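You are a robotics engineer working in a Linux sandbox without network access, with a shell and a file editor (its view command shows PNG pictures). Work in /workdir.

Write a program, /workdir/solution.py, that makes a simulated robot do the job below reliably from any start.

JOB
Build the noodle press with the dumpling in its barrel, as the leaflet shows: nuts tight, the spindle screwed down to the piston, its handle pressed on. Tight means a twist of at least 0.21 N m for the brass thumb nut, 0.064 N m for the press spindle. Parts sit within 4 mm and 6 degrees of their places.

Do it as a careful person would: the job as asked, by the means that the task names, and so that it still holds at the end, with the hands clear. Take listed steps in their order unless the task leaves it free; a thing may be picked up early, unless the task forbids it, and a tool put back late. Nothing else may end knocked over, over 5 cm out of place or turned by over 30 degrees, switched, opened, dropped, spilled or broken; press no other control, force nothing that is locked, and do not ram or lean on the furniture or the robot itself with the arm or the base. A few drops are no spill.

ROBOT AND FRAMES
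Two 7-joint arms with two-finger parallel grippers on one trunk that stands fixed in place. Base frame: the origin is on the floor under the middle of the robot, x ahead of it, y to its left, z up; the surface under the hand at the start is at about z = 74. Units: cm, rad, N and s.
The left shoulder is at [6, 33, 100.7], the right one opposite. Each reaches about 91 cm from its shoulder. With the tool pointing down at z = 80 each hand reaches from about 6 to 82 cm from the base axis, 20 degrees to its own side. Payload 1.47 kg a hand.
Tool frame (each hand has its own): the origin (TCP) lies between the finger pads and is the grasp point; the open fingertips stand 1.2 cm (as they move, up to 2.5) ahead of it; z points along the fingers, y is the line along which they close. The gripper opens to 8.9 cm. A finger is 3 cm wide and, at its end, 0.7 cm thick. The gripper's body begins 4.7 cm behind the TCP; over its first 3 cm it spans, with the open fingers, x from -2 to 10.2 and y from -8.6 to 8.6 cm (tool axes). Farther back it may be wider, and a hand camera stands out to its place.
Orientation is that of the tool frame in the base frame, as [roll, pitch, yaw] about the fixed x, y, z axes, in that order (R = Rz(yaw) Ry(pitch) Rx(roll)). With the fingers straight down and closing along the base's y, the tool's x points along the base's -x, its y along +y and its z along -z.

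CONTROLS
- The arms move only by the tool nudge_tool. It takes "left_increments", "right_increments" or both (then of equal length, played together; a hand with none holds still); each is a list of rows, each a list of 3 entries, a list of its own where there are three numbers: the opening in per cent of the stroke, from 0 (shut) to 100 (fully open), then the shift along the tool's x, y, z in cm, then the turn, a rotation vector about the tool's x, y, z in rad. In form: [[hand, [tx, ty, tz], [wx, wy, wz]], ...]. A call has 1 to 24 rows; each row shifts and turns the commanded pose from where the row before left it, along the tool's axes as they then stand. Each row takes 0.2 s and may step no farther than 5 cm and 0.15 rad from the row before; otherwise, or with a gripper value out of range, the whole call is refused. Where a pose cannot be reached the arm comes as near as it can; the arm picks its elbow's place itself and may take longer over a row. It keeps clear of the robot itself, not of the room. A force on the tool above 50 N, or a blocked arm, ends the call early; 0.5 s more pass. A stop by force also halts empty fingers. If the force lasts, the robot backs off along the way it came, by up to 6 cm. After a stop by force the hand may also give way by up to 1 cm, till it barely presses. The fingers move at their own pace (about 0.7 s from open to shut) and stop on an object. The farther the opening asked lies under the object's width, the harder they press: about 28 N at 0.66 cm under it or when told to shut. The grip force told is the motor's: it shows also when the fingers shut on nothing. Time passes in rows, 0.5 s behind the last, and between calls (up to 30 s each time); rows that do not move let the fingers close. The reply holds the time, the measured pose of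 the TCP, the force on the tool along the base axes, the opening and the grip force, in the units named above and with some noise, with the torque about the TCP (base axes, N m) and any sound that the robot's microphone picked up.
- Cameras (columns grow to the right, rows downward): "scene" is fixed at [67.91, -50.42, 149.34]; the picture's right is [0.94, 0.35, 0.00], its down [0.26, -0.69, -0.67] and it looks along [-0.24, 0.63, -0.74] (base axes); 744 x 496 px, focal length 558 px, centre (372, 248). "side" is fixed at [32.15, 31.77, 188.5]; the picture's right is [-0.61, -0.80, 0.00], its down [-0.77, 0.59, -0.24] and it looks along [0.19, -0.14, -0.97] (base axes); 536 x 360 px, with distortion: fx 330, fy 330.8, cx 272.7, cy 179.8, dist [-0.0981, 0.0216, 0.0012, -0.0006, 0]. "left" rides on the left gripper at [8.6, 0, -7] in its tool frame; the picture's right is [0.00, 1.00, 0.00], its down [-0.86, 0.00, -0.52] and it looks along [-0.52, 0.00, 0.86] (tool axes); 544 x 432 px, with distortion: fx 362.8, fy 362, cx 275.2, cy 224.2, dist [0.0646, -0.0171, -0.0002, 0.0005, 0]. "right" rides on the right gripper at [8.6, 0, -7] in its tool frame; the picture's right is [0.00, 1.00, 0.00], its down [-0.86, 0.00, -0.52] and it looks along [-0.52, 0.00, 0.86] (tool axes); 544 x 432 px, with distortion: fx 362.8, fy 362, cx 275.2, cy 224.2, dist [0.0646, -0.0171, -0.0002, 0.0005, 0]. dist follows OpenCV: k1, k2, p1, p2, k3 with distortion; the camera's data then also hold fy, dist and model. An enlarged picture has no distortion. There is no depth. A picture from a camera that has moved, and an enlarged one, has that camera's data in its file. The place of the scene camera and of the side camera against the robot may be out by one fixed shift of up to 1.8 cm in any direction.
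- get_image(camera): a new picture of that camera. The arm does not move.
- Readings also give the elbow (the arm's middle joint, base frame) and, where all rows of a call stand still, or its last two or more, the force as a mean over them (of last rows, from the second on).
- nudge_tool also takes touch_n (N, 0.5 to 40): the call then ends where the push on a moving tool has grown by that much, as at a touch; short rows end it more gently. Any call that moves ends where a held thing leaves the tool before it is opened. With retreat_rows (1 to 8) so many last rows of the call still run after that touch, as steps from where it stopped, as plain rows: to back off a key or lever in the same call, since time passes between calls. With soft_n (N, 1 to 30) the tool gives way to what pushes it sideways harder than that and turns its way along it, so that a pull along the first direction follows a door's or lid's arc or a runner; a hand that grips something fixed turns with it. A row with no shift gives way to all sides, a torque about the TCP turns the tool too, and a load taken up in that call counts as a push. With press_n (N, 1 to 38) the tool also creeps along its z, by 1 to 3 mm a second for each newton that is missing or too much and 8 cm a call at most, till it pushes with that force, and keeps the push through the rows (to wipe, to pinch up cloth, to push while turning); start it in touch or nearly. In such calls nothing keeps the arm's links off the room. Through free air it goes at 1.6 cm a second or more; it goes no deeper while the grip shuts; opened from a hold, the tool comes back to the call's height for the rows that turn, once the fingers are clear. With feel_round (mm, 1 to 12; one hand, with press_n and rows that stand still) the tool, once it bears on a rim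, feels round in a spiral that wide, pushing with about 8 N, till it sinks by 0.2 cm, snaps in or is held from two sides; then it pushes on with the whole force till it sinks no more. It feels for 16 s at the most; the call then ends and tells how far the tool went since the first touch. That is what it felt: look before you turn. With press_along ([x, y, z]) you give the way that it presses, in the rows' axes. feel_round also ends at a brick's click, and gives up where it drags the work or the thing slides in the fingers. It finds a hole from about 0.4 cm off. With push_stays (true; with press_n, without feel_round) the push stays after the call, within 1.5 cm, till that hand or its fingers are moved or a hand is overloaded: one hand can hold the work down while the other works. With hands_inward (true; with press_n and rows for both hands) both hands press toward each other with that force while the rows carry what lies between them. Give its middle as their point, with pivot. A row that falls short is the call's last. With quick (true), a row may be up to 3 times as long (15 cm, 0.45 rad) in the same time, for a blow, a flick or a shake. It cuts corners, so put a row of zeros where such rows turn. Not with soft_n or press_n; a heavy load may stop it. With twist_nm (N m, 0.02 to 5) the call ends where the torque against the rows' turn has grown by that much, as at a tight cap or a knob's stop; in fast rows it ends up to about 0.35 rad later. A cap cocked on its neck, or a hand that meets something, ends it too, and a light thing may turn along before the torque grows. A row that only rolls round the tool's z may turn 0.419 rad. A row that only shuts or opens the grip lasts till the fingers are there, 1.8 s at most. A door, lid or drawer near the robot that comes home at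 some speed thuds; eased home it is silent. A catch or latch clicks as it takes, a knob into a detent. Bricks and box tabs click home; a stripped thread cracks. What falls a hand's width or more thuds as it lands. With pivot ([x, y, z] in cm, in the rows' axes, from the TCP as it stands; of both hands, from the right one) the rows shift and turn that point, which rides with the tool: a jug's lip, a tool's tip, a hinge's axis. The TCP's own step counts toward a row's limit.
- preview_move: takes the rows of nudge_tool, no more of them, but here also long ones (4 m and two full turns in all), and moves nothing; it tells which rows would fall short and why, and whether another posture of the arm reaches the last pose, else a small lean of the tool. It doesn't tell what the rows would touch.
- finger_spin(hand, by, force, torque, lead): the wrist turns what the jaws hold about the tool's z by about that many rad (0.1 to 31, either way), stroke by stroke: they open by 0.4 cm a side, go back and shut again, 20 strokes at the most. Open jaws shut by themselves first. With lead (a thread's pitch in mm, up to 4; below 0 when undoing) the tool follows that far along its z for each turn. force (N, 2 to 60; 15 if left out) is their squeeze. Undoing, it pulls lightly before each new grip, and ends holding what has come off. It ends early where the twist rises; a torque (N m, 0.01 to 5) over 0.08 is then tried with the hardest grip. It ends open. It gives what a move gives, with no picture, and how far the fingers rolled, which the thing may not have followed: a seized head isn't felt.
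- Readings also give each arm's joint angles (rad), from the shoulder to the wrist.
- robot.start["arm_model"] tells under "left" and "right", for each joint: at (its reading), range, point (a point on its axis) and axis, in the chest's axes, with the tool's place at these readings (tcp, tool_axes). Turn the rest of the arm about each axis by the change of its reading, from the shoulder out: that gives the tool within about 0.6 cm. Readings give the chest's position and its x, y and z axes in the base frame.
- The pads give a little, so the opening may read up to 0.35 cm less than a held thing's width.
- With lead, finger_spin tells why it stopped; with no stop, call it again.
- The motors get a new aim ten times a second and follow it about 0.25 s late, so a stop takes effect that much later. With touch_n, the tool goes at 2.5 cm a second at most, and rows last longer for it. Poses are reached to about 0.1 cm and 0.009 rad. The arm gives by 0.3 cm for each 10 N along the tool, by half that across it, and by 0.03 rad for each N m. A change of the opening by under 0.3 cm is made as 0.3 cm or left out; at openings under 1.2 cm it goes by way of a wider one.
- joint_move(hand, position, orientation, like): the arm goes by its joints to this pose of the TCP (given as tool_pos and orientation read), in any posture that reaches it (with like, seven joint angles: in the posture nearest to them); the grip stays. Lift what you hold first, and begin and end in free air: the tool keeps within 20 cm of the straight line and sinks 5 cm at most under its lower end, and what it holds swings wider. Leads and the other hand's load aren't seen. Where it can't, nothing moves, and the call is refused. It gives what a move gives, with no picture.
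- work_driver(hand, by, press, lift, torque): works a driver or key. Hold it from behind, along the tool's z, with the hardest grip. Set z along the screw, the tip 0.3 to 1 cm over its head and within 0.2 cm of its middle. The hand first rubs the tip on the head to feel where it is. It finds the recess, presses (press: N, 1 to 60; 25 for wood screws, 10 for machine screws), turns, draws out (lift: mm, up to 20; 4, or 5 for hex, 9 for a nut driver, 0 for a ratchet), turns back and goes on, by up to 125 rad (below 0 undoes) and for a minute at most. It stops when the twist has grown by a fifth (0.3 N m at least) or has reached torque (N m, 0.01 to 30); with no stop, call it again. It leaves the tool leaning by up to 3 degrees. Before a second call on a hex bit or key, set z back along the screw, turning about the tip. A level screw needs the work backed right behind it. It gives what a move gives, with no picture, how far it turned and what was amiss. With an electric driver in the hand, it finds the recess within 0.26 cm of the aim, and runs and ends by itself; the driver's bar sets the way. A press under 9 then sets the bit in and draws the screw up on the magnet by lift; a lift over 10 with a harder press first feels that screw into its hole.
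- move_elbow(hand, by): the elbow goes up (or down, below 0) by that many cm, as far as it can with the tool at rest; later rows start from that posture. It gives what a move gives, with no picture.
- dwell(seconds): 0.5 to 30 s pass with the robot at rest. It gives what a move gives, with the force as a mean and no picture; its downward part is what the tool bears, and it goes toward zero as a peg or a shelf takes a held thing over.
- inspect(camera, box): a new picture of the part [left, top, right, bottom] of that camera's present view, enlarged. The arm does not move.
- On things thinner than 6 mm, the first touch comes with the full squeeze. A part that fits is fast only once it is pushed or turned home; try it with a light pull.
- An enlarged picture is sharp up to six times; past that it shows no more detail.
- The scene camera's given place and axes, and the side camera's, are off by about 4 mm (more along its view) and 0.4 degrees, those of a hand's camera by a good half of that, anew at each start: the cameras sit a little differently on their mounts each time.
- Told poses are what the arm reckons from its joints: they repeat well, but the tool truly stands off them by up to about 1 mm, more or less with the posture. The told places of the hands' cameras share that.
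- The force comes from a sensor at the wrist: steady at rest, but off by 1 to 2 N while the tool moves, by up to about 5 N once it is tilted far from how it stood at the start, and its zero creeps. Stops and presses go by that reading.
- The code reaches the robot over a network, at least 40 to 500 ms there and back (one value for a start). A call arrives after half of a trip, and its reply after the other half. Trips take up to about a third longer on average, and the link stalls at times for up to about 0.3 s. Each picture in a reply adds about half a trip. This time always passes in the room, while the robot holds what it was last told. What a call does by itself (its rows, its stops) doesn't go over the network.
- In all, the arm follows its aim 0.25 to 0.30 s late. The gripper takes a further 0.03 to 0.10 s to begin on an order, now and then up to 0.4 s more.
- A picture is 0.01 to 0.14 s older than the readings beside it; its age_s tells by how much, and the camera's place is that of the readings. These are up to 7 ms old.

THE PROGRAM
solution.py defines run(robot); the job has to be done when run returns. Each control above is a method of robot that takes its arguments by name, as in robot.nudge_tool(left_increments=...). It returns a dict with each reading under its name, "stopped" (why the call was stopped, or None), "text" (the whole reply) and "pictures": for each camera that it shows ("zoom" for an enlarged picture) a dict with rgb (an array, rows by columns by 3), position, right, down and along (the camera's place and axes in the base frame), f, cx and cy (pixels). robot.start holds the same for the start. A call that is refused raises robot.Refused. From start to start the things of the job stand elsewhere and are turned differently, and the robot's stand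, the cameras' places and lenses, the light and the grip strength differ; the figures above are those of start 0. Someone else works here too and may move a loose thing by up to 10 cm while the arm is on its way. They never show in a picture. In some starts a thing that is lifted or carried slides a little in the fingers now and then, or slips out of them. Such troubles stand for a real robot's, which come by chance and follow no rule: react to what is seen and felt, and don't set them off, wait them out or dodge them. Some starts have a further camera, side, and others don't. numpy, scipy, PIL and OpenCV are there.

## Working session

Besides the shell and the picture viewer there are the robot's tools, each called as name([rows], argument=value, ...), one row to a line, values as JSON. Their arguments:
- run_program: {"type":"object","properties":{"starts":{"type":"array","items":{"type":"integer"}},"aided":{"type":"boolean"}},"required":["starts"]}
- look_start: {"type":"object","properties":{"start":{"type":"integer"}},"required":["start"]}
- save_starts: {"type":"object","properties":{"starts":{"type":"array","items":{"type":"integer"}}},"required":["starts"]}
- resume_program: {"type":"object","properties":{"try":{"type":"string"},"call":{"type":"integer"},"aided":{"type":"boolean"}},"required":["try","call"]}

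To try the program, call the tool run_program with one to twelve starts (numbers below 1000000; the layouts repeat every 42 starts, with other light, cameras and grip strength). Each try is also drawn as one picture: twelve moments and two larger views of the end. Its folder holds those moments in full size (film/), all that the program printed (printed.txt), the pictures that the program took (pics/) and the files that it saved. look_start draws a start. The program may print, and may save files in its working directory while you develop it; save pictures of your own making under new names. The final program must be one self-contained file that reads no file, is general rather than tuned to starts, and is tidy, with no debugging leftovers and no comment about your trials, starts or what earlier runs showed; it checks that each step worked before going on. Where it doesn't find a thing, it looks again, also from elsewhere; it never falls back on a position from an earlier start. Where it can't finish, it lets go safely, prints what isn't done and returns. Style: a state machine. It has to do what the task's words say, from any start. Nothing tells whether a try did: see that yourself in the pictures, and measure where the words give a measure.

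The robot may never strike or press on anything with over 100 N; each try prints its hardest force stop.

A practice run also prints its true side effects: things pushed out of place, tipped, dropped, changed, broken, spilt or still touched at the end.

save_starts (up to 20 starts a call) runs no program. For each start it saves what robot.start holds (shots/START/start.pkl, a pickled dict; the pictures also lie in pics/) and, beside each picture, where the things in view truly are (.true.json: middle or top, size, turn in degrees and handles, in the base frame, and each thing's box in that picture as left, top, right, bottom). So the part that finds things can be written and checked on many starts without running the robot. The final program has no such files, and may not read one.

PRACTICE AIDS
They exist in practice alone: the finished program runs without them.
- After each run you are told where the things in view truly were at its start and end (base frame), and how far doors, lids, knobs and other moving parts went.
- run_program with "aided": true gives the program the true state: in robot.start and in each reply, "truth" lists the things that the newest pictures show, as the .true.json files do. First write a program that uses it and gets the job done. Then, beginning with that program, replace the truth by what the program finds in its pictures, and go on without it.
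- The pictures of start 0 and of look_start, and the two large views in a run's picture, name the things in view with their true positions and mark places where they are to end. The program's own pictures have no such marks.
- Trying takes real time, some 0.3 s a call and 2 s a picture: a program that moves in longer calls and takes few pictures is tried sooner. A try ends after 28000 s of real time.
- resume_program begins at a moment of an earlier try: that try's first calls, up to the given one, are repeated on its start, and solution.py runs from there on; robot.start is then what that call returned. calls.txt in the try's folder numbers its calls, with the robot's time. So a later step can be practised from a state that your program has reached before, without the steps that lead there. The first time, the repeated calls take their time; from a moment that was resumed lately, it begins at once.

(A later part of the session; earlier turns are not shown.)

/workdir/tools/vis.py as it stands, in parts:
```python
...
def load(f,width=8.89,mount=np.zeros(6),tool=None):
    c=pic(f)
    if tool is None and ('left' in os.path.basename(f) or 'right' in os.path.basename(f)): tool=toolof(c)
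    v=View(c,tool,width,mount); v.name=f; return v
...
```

```bash
cd /workdir; for i in 3 4 5 6 7 8 9 10 11 12 13 14 15 16; do echo "## t$i"; cat dev/t$i.py; done; ls runs
```

```text
## t3
def run(robot):
    L=Arm(robot,'left'); Q=Arm(robot,'right')
    R=Q.R
    Q.by([0,0.12,0]); Q.wait()
    Q.press(20,rows=10,press_along=(R.T@[0,0,-1]).tolist()); Q.wait()
    truth(robot,['leg'])
    for d in ([0.15,0,0],[0.15,0,0],[0.15,0,0],[-.45,0,0],[-0.15,0,0],[-0.15,0,0],[-0.15,0,0],[0.45,0,0]):
        Q.by(d); Q.wait()
    Q.by([0,0,0.5],step=0.1); Q.wait()
    truth(robot,['leg','foot'])
    Q.by([0,0,-0.6],step=0.1); Q.wait()
    Q.grip(2.5); Q.wait()
    L.zoom([68.5,25,77.5],36)
    truth(robot,['leg','foot'])
## t4
def run(robot):
    L=Arm(robot,'left'); Q=Arm(robot,'right')
    F=np.array([61.2,25,0])
    # dish
    D=np.array([49.5,48.2,0])
    L.go([50,40,100],axes(rad(-90)))
    R=axes(rad(-90),0,rad(-31.7)); print(R[:,2])
    if R[0,2]<0: R=axes(rad(-90),0,rad(31.7))
    g=np.array([-4.65+0.1,0,75.25])-R[:,2]*2.45
    L.grip(1.3); L.go(D+g-R[:,2]*5,R); L.shot(); L.go(D+g,step=0.5,touch_n=5); L.shot(); L.grip(0); L.wait()
    L.by([0,0,6],step=1); L.wait(); L.shot(); truth(robot,['dish'])
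    L.go(F+g+[0,0,6]); L.go(F+g+[0,0,1.5]); L.shot(); down(L,g[2]); truth(robot,['dish'])
    L.grip(1.3); L.by(-R[:,2]*6,step=2); L.shot(); truth(robot,['dish'])
    L.go([45,48,103],axes(rad(70)))
    Q.go([50,-20,108],axes(rad(35),rad(20)))
    for y,fp,dy,ang in ((-8.5,35,0,0),(-1,15,30,120),(6.5,0,60,240)):
        R=axes(rad(fp),rad(45))
        G=np.array([72.2,y,90.0])
        Q.grip(3.0)
        Q.go(G-R[:,2]*7+[0,0,8],R); Q.go(G-R[:,2]*7)
        Q.go(G-R[:,2]*1.0,step=2); Q.grip(0); off=R.T@(G-Q.p)
        Q.by([0,0,4],step=1); Q.by([0,0,8])
        S=F+7.3*np.array([math.cos(rad(ang)),math.sin(rad(ang)),0]); R=axes(rad(fp+dy),rad(45))
        Q.go(S+[0,0,102]-R@off,R)
        Q.go(S+[0,0,93.2]-R@off); Q.fine(S+[0,0,93.2]-R@off)
        down(Q,Q.cp[2]-2.6)
        if Q.p[2]>92.5:
            Q.press(10,feel_round=3,press_along=(R.T@[0,0,-1]).tolist()); Q.wait()
        Q.press(15,rows=8,press_along=(R.T@[0,0,-1]).tolist())
        Q.grip(3.0); Q.by(-R[:,2]*7,step=2); Q.by([0,0,8])
        truth(robot,['leg'])
    Q.go([50,-20,108],axes(rad(35),rad(20)))
## t5
def run(robot):
    L=Arm(robot,'left'); Q=Arm(robot,'right')
    F=np.array([61.2,25,0])
    jm(L,[45,45,105],axes(rad(60)),[-0.3,-0.2,0,2,0,1.3,0.7])
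    L.grip(8.89)
    L.aim([61.2,25,95.4],rad(60),20); L.shot()
    L.aim([57.6,31.24,95.4],rad(60),18); L.zoom([57.6,31.24,95.4],36)
    P=np.array([52.4,68.5,0])-pol(1.8,-4)
    L.go([50,50,103],axes(rad(86)))
    L.aim(P+[0,0,75.2],rad(86),24); L.shot()
    L.grip(3.4)
    z=74.5+tip(2.5); G=P+pol(4.0,176)
    L.go(G+[0,0,z+3],axes(rad(86))); L.shot(); L.go(G+[0,0,z],step=0.5,touch_n=5)
    L.grip(0); L.wait(); L.shot()
    L.by([0,0,1],step=0.3); L.wait(); truth(robot,['plate'])
    L.by([0,0,3],step=1); L.wait(); truth(robot,['plate']); L.shot()
    L.go([48,55,101]); L.go(F+pol(3.93,180)+[0,0,100.5],axes(rad(90))); L.wait(); truth(robot,['plate']); L.shot()
## t6
def run(robot):
    L=Arm(robot,'left'); Q=Arm(robot,'right')
    F=np.array([61.2,25,0])
    L.cp=F+pol(3.93,180)+[0,0,100.4]; L.cR=axes(rad(90))
    L.go(F+pol(3.93,180)+[0,0,98.7]); L.fine(L.cp); L.shot()
    down(L,96.8); L.shot(); truth(robot,['plate'])
    if L.p[2]>97.2:
        L.press(8,feel_round=3); L.wait(); truth(robot,['plate'])
    L.go([L.cp[0],L.cp[1],86.6],step=0.5,touch_n=5); L.wait(); L.shot()
    down(L,85.2); truth(robot,['plate','leg']); L.shot()
    L.grip(3.4); L.wait(); truth(robot,['plate','leg']); L.shot()
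    L.go([L.cp[0],L.cp[1],101]); truth(robot,['plate','leg'])
## t7
def pick(a,P,ztip,w,facing,wo,ask=0,above=10,names=None):
    z=ztip+tip(w); P=np.array([P[0],P[1],0.])
    a.grip(wo); a.go(P+[0,0,z+above],axes(rad(facing))); a.go(P+[0,0,z+3]); a.fine(P+[0,0,z+3]); a.shot(); a.go(P+[0,0,z],step=0.5,touch_n=6)
    a.grip(ask); a.wait(); a.shot(); a.by([0,0,1.5],step=0.5); a.wait(); a.shot()
    return z
def run(robot):
    L=Arm(robot,'left'); Q=Arm(robot,'right')
    F=np.array([61.2,25,0])
    L.go([58,40,102],axes(rad(60)))
    z=pick(L,[60.4,46.3],75.55,6.0,60,8.0); truth(robot,['cup'])
    L.go([60.4,46.3,101]); L.go(F+[0,0,101]); L.go(F+[0,0,z+9.6+1.0]); L.fine(L.cp); L.shot()
    down(L,z+8.0); truth(robot,['cup','plate']); L.shot()
    L.grip(7.2); L.wait(); L.go(F+[0,0,101]); truth(robot,['cup','plate']); L.shot()
    L.go([50,40,103])
    # barrel relay
    Q.go([60,-18,100],axes(rad(0)))
    z=pick(Q,[62.7,-18],77.6,5.4,0,7.5); truth(robot,['barrel'])
    Q.go([62.7,-18,92]); Q.go([54,4,92]); Q.go([54,4,z+0.8]); down(Q,z-0.5); Q.grip(7.5); Q.go([54,4,100]); Q.go([48,-25,103]); truth(robot,['barrel'])
    L.go([50,20,103],axes(rad(-60))); L.go([54,4,103])
    z=pick(L,[54,4],77.6,5.4,-60,7.5); truth(robot,['barrel'])
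    L.go([54,4,102]); L.go(F+[0,0,102]); L.go(F+[0,0,z+85.6-74.4+0.8]); L.fine(L.cp); L.shot()
    down(L,z+8.5); truth(robot,['cup','barrel']); L.shot()
## t8
def run(robot):
    L=Arm(robot,'left'); Q=Arm(robot,'right')
    F=np.array([61.2,25,0])
    L.grip(6.6); L.go(F+[0,0,103]); L.shot(); truth(robot,['barrel']); L.go([50,40,103])
    P=np.array([48.7,-18,0]); z=76.2+tip(4.2)
    Q.go(P+[0,0,92],axes(0)); Q.aim(P+[0,0,76.5],rad(-30),16); Q.zoom(P+[0,0,76.2],90)
    Q.grip(5.6); Q.go(P+[0,0,z+3],axes(0)); Q.fine(Q.cp); Q.go(P+[0,0,z],step=0.5,touch_n=5)
    for w in (4.4,4.3,4.2,4.1,4.0,3.9):
        Q.grip(w); Q.wait(); Q.zoom(P+[0,0,77],110)
        if Q.g>3: break
        Q.grip(5.0)
    Q.by([0,0,1.5],step=0.5); Q.wait(); truth(robot,['dump']); Q.shot()
## t9
def run(robot):
    L=Arm(robot,'left'); Q=Arm(robot,'right')
    F=np.array([61.2,25,0]); S=np.array([54,4,0])
    P=np.array([48.7,-18,0]); z=76.2+tip(3.6)
    Q.go(P+[0,0,z],axes(0),step=0.5)
    Q.grip(3.5); Q.wait(); Q.by([0,0,1.5],step=0.5); Q.wait(); truth(robot,['dump']); Q.shot()
    Q.go(P+[0,0,90]); Q.go(S+[0,0,90]); Q.go(S+[0,0,z+0.8]); Q.wait(); Q.go(S+[0,0,z],step=0.1); Q.wait(); Q.grip(5.6); Q.go(S+[0,0,100]); Q.go([48,-25,103]); truth(robot,['dump'])
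    L.go([50,20,103],axes(rad(-60))); L.go([54,4,103])
    z=pick(L,S,76.3,3.6,-60,5.6,ask=3.5); truth(robot,['dump'])
    L.go(S+[0,0,102]); L.go(F+[0,0,102]); L.go(F+[0,0,z+89.8-74.4+0.8]); L.fine(L.cp); L.shot(); truth(robot,['dump'])
    down(L,89.95+tip(3.6),n=1.5,step=0.1); truth(robot,['dump']); L.shot()
    L.grip(5.0); L.wait(); L.shot(); L.go(F+[0,0,103]); L.shot(); truth(robot,['dump','barrel'])
    # piston directly with the left hand
    P=np.array([54.2,-8.5,0])
    L.go(P+[0,0,103],axes(rad(-60)))
    z=pick(L,P,77.6,1.6,-60,3.5); truth(robot,['piston'])
    L.go(P+[0,0,102]); L.go(F+[0,0,102]); L.go(F+[0,0,z+89.8-74.4+0.8]); L.fine(L.cp); L.shot(); truth(robot,['piston'])
    down(L,z+86.8-74.4,n=2,step=0.1); truth(robot,['dump','piston']); L.shot()
    L.grip(3.0); L.wait(); L.shot(); L.go(F+[0,0,103]); L.shot(); truth(robot,['dump','barrel','piston'])
    # sleeve
    P=np.array([62.7,6.5,0])
    L.go(P+[0,0,103],axes(rad(-60)))
    z=pick(L,P,80.9,1.6,-60,3.5); truth(robot,['sleeve'])
    T=F+pol(7.2,0)
    L.go(P+[0,0,106]); L.go([60,20,z+95.4-74.4+1.5],axes(rad(0)));L.go(T+[0,0,z+95.4-74.4+1.5]); L.go(T+[0,0,z+95.4-74.4+0.5]); L.fine(L.cp); L.shot(); truth(robot,['sleeve'])
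    down(L,z+94.4-74.4,n=2,step=0.08); truth(robot,['sleeve']); L.shot()
    if L.p[2]<z+94.8-74.4:
        L.go(T+[0,0,z+84.5-74.4],step=0.5,touch_n=4); down(L,z+83.5-74.4); L.grip(3.0); L.go(T+[0,0,102]); truth(robot,['sleeve']); L.shot()
## t10
def run(robot):
    L=Arm(robot,'left'); Q=Arm(robot,'right')
    F=np.array([61.2,25,0])
    L.aim([62.7,6.5,74.8],rad(-60),20); L.zoom([62.7,6.5,74.8],36)
    for y,ang,fc in ((-1,120,0),(-8.5,240,0)):
        P=np.array([62.7,y,0]); T=F+pol(7.2,ang)
        L.go([58,5,105],axes(rad(-40)))
        z=pick(L,P,80.9,1.6,-40,3.5)
        L.go(P+[0,0,96]);L.go([56,8,z+95.4-74.4+1.5],axes(rad(fc)));L.go(T+[0,0,z+95.4-74.4+1.5]); L.go(T+[0,0,z+95.4-74.4+0.5]); L.fine(L.cp)
        down(L,z+94.4-74.4,n=2,step=0.08); truth(robot,['sleeve'])
        if L.p[2]<z+94.8-74.4:
            L.go(T+[0,0,z+84.5-74.4],step=0.5,touch_n=4); down(L,z+83.5-74.4); L.grip(3.0); L.go(T+[0,0,102])
        else: return
    P=np.array([67.8,67.3,0])-pol(1.8,-4)
    L.go([58,55,102],axes(rad(-4)))
    L.grip(8.89); L.aim(P+[0,0,75.2],rad(-4),24); L.shot()
    z=pick(L,P,75.35,3.2,-4,5.0); truth(robot,['yoke'])
    L.go([60,55,101]); L.go(F+[0,0,z+95.4-74.4+1.5],axes(0)); L.go(F+[0,0,z+95.4-74.4+0.5]); L.fine(L.cp); L.shot(); truth(robot,['yoke'])
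    down(L,z+93.0-74.4); truth(robot,['yoke']); L.shot()
    if L.p[2]>z+94-74.4: L.press(8,feel_round=3); truth(robot,['yoke'])
    L.grip(5); L.go(F+[0,0,103]); L.shot(); truth(robot,['yoke'])
    P=np.array([47.2,6.5,0])
    L.go(P+[0,0,103],axes(rad(-40)))
    L.aim(P+[0,0,75.5],rad(-40),15); L.zoom(P+[0,0,75.5],50)
    z=pick(L,P,74.7,2.8,-40,4.5); truth(robot,['nut'])
    T=F+pol(7.2,240)
    L.go(P+[0,0,101]); L.go(T+[0,0,101]); L.go(T+[0,0,z+95.4-74.4+0.5]); L.fine(L.cp); L.shot()
    down(L,z+94.4-74.4); truth(robot,['nut']); L.shot()
## t11
def spin(a,**k):
    a.take(a.robot.finger_spin(hand=a.hand,**k)); a.sync(); a.say(f'spin {k} q {a.q.round(2)}'); print({x:y for x,y in a.r.items() if not x.startswith(('left_','right_','chest','text','pictures','truth'))})
def run(robot):
    L=Arm(robot,'left'); Q=Arm(robot,'right')
    F=np.array([61.2,25,0])
    for i in range(5):
        spin(L,by=12,lead=1.25,torque=0.35,force=15); truth(robot,['nut']); L.shot()
## t12
def run(robot):
    L=Arm(robot,'left'); Q=Arm(robot,'right')
    F=np.array([61.2,25,0])
    L.shot(); L.by([0,0,5]); L.shot()
    for y,ang in ((-1,120),(-8.5,0)):
        P=np.array([47.2,y,0])
        L.go([50,8,102],axes(rad(-40)))
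        z=pick(L,P,74.7,2.8,-40,4.5)
        T=F+pol(7.2,ang)
        L.go(P+[0,0,101]); L.go(T+[0,0,101],axes(rad(60))); L.go(T+[0,0,z+95.4-74.4+0.5])
        down(L,z+94.4-74.4)
        spin(L,by=31,lead=1.25,torque=0.3,force=15)
        if not L.r['stopped']: spin(L,by=31,lead=1.25,torque=0.3,force=15)
        truth(robot,['nut']); L.shot(); L.by([0,0,5])
    L.go([45,45,105],axes(rad(60)))
    P=np.array([72.2,-18,0]); R=axes(rad(15),rad(45))
    Q.grip(4.5); Q.go([55,-20,100],R)
    Q.aim(P+[0,0,79],rad(15),22,rad(70)); Q.zoom(P+[0,0,79],110)
    G=P+[0,0,81.0]
    Q.go(G-R[:,2]*7,R); Q.go(G-R[:,2]*1.0,step=1); Q.shot(); Q.grip(0); off=R.T@(G-Q.p)
    Q.by([0,0,4],step=1); Q.wait(); Q.shot(); truth(robot,['spindle']); Q.by([0,0,20])
    R=axes(rad(60),rad(45))
    Q.go(F+[0,0,95.5+6.6+2]-R@off,R); Q.go(F+[0,0,95.5+6.6+0.5]-R@off); Q.fine(Q.cp); Q.shot()
    L.aim(F+[0,0,97],rad(-70),22,rad(55)); L.zoom(F+[0,0,98],110)
    down(Q,Q.cp[2]-2.5); truth(robot,['spindle']); L.zoom(F+[0,0,98],110)
## t13
def run(robot):
    L=Arm(robot,'left'); Q=Arm(robot,'right')
    F=np.array([61.2,25,0])
    Q.grip(4.5); Q.wait(); L.zoom(F+[0,0,98],110); truth(robot,['spindle'])
    Q.by(-Q.cR[:,2]*7,step=2); Q.go([50,-20,108],axes(rad(35),rad(20))); L.zoom(F+[0,0,98],110); truth(robot,['spindle'])
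    L.go([52,42,108],axes(rad(0)))
    L.aim(F+[0,0,97],rad(-30),20,rad(70)); L.zoom(F+[0,0,97],110)
    L.go([52,35,110],axes(rad(0)))
    for ang in (120,0):
        T=F+pol(7.2,ang)
        L.grip(4.1); L.go(T+[0,0,108],axes(rad(60 if ang else -10))); L.go(T+[0,0,99.0]); L.shot(); L.go(T+[0,0,97.1],step=0.3,touch_n=4)
        if ang==120:
            L.grip(0)
            for i in range(14):
                L.nudge([[0,[0,0,0],[0,0,0.1]]]*3,twist_nm=0.25); L.say('twist')
                if L.r['stopped']: break
            L.wait(); L.sync(); L.grip(4.1)
        L.go(T+[0,0,108])
    L.grip(4.3); L.go(F+[0,0,108],axes(rad(60))); L.go(F+[0,0,100.45+2.45],step=0.5,touch_n=4); L.shot()
    for i in range(3):
        spin(L,by=6.283,lead=3,torque=0.1,force=15); truth(robot,['spindle','piston']); L.shot()
## t14
def run(robot):
    L=Arm(robot,'left'); Q=Arm(robot,'right')
    F=np.array([61.2,25,0])
    spin(L,by=31,lead=4,torque=0.05,force=15); robot.inspect(camera='side',box=[230,60,330,140]); truth(robot,['spindle','piston','dump','yoke']); L.shot()
    L.grip(0); L.wait()
    for i in range(16):
        L.nudge([[0,[0,0,0],[0,0,0.05]]]); L.take(robot.dwell(seconds=0.5)); print(i,L.q[6],L.t,L.f,L.p,L.extra())
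        if abs(L.t[2])>0.12: break
    print(L.r['text'])
    L.sync(); L.grip(4.4); L.by([0,0,7])
    Q.go([50,-5,108],axes(rad(35),rad(60)))
    Q.aim(F+[0,0,93],rad(20),25,rad(100)); Q.zoom(F+[0,0,93],130)
    Q.go([50,-20,108],axes(rad(35),rad(20)))
    H=np.array([69.7,48,76.5])
    L.go([58,45,108],axes(rad(0))); L.grip(8.89)
    L.aim(H,0,22,rad(30)); L.shot(); L.zoom(H,60)
    L.aim(H,0,24,rad(75)); L.shot(); L.zoom(H,60)
    L.go([58,45,100],axes(rad(0)))
    L.aim(H,rad(80),18,rad(0)); L.shot(); L.zoom(H,60)
## t15
def run(robot):
    L=Arm(robot,'left'); Q=Arm(robot,'right')
    F=np.array([61.2,25,0])
    H=np.array([70.05,48.0,0])
    z=pick(L,H,75.3,2.2,86,4.0,above=8); L.shot()
    L.go([62,48,106]); L.go(F+[0,0,z+100.7-74.4+1.5],axes(rad(90))); L.go(F+[0,0,z+100.7-74.4+0.5]); L.fine(L.cp); L.shot()
    jm(Q,[50,-10,108],axes(rad(35),rad(30)),[0.3,-0.2,0.1,2,0.1,0.8,-0.1])
    Q.aim(F+[0,0,100],rad(50),22,rad(70)); Q.zoom(F+[0,0,100],100)
    down(L,z+99.0-74.4); L.shot(); Q.zoom(F+[0,0,100],100)
    for n in (8,15,22,30,37):
        L.press(n,rows=12); L.wait(); Q.zoom(F+[0,0,100],100)
## t16
def run(robot):
    L=Arm(robot,'left'); R=Arm(robot,'right')
    T={}
    def note(r):
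        for t in r.get('truth',[]):
            T.setdefault(t['name'],[])
            if all(np.linalg.norm(np.array(t['centre'])-c)>0.5 for c in T[t['name']]):
                T[t['name']].append(np.array(t['centre'])); print('   NEW',r['clock'],t['name'],t['centre'])
    note(robot.start)
    if 'cast iron press foot' not in T: note(L.shot())
    F=T['cast iron press foot'][0].copy(); F[2]=75
    def look(a,P,facing,dist,lean=0):
        a.aim(P,rad(facing),dist,rad(lean)); note(a.shot())
    look(R,F+[-2,-31,0],180,45); look(R,F+[-2,-31,0],100,42); look(R,F+[-2,-31,0],10,42,25); look(R,F+[6,-28,0],10,32,35)
    R.go([35,-45,108],axes(0))
    look(L,F,180,40); look(L,F+[-2,32,0],180,45); look(L,F+[-2,32,0],110,42,10); look(L,F+[-2,32,0],25,40,25)
    for d in ([-10.5,22,0],[0.5,20,0],[-11,42,0],[4.5,42,0],[8.8,23,0]):
        look(L,F+d,20,22,15)
    look(L,F,0,28,15); look(L,F,-80,30,0)
    for d in ([-14,-18.5,0],[-7,-33.5,0],[-12.5,-43,0]):
        look(L,F+d,-40,32,20)
004_start0
005_start0
006_start0
007_start0
008_start0
009_start0
010_start0
011_start0
012_start0
013_start0
014_start0
015_start0
016_start0
017_start0
018_start0
019_start0
020_start0
021_start0
022_start0
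023_start0
024_start0
026_start4
027_start14
027_start25
027_start3
027_start31
```

```bash
cd /workdir; python3 -c "
import pickle
s=pickle.load(open('shots/0/start.pkl','rb'))
print([k for k in s]); print(s['arm_model']); print({k:v for k,v in s['pictures']['left'].items() if k!='rgb'}); print({k:v for k,v in s['pictures']['scene'].items() if k!='rgb'})
"; ls start0/pics; ls runs/024*; tail -20 runs/024*/calls.txt
```

```text
['stopped', 'text', 'clock', 'left_tool_pos', 'left_orientation', 'left_ft_force', 'left_ft_torque', 'left_width', 'left_gripper_force', 'left_joint angles', 'left_elbow', 'right_tool_pos', 'right_orientation', 'right_ft_force', 'right_ft_torque', 'right_width', 'right_gripper_force', 'right_joint angles', 'right_elbow', 'chest position', 'chest axes', 'pictures', 'arm_model']
{'left': {'at': [1.11614, -0.31817, -0.72745, 1.93452, -0.21084, 1.45019, -2.70212], 'range': [[-3.05433, 3.05433], [-2.02458, 2.05949], [-3.05433, 3.05433], [-0.05236, 3.15905], [-3.05433, 3.05433], [-1.65806, 3.10669], [-3.05433, 3.05433]], 'point': [[6.0, 33.0, 0.0], [6.0, 33.0, 0.0], [1.98, 41.23, 27.83], [6.75, 39.42, 29.06], [39.03, 26.03, 32.49], [39.03, 26.03, 32.49], [45.91, 22.79, 22.79]], 'axis': [[0.0, 0.0, -1.0], [0.8984, 0.4391, 0.0], [0.1373, -0.281, -0.9498], [0.3936, 0.8954, -0.208], [-0.8984, 0.4227, 0.1195], [0.4257, 0.9049, -0.0002], [-0.0007, 0.0005, 1.0]], 'slides': [False, False, False, False, False, False, False], 'tcp': [45.92, 22.78, 7.81], 'tool_axes': [[-1.0, 0.0002, -0.0007], [0.0002, 1.0, -0.0005], [0.0007, -0.0005, -1.0]]}, 'right': {'at': [1.41389, -0.53093, -0.81175, 2.05181, -0.37856, 1.48074, -2.42967], 'range': [[-3.05433, 3.05433], [-2.02458, 2.05949], [-3.05433, 3.05433], [-0.05236, 3.15905], [-3.05433, 3.05433], [-1.65806, 3.10669], [-3.05433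, 3.05433]], 'point': [[6.0, -33.0, 0.0], [6.0, -33.0, 0.0], [3.68, -47.65, 25.27], [7.93, -45.17, 27.1], [36.12, -24.63, 31.19], [36.12, -24.63, 31.19], [41.88, -19.67, 21.49]], 'axis': [[0.0, 0.0, 1.0], [-0.9877, 0.1563, 0.0], [-0.0791, -0.5, 0.8624], [-0.582, 0.7255, 0.3673], [0.7541, 0.6505, -0.09], [-0.6532, 0.7571, -0.0008], [0.0005, -0.0007, -1.0]], 'slides': [False, False, False, False, False, False, False], 'tcp': [41.88, -19.68, 6.51], 'tool_axes': [[-1.0, 0.0, -0.0005], [0.0, 1.0, -0.0007], [0.0005, -0.0007, -1.0]]}}
{'position': array([ 37.28,  22.72, 115.54]), 'right': array([-5.e-04,  1.e+00, -8.e-04]), 'down': array([0.8564, 0.0009, 0.5163]), 'along': array([ 5.163e-01, -4.000e-04, -8.564e-01]), 'f': 362.8, 'cx': 275.2, 'cy': 224.2, 'fy': 362.0, 'dist': array([ 0.0646, -0.0171, -0.0002,  0.0005,  0.    ]), 'model': 'radial', 'age_s': 0.04}
{'position': array([ 67.91, -50.42, 149.34]), 'right': array([0.9367, 0.3502, 0.    ]), 'down': array([ 0.2595, -0.6942, -0.6713]), 'along': array([-0.2351,  0.6288, -0.7411]), 'f': 558.0, 'cx': 372.0, 'cy': 248.0, 'age_s': 0.099}
000_left.json
000_left.png
000_right.json
000_right.png
000_scene.json
000_scene.png
000_side.json
000_side.png
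calls.txt
film
film.png
pics
printed.txt
solution.py
735 1474.5 s inspect
736 1478.3 s nudge_tool
737 1479.4 s dwell
738 1479.5 s get_image
739 1479.7 s inspect
740 1482.8 s nudge_tool
741 1483.9 s dwell
742 1484.0 s inspect
743 1487.1 s nudge_tool
744 1488.2 s dwell
745 1488.3 s inspect
746 1491.4 s nudge_tool
747 1492.5 s dwell
748 1492.6 s inspect
749 1495.7 s nudge_tool
750 1496.8 s dwell
751 1496.9 s inspect
752 1500.0 s nudge_tool
753 1501.1 s dwell
754 1501.2 s inspect
```

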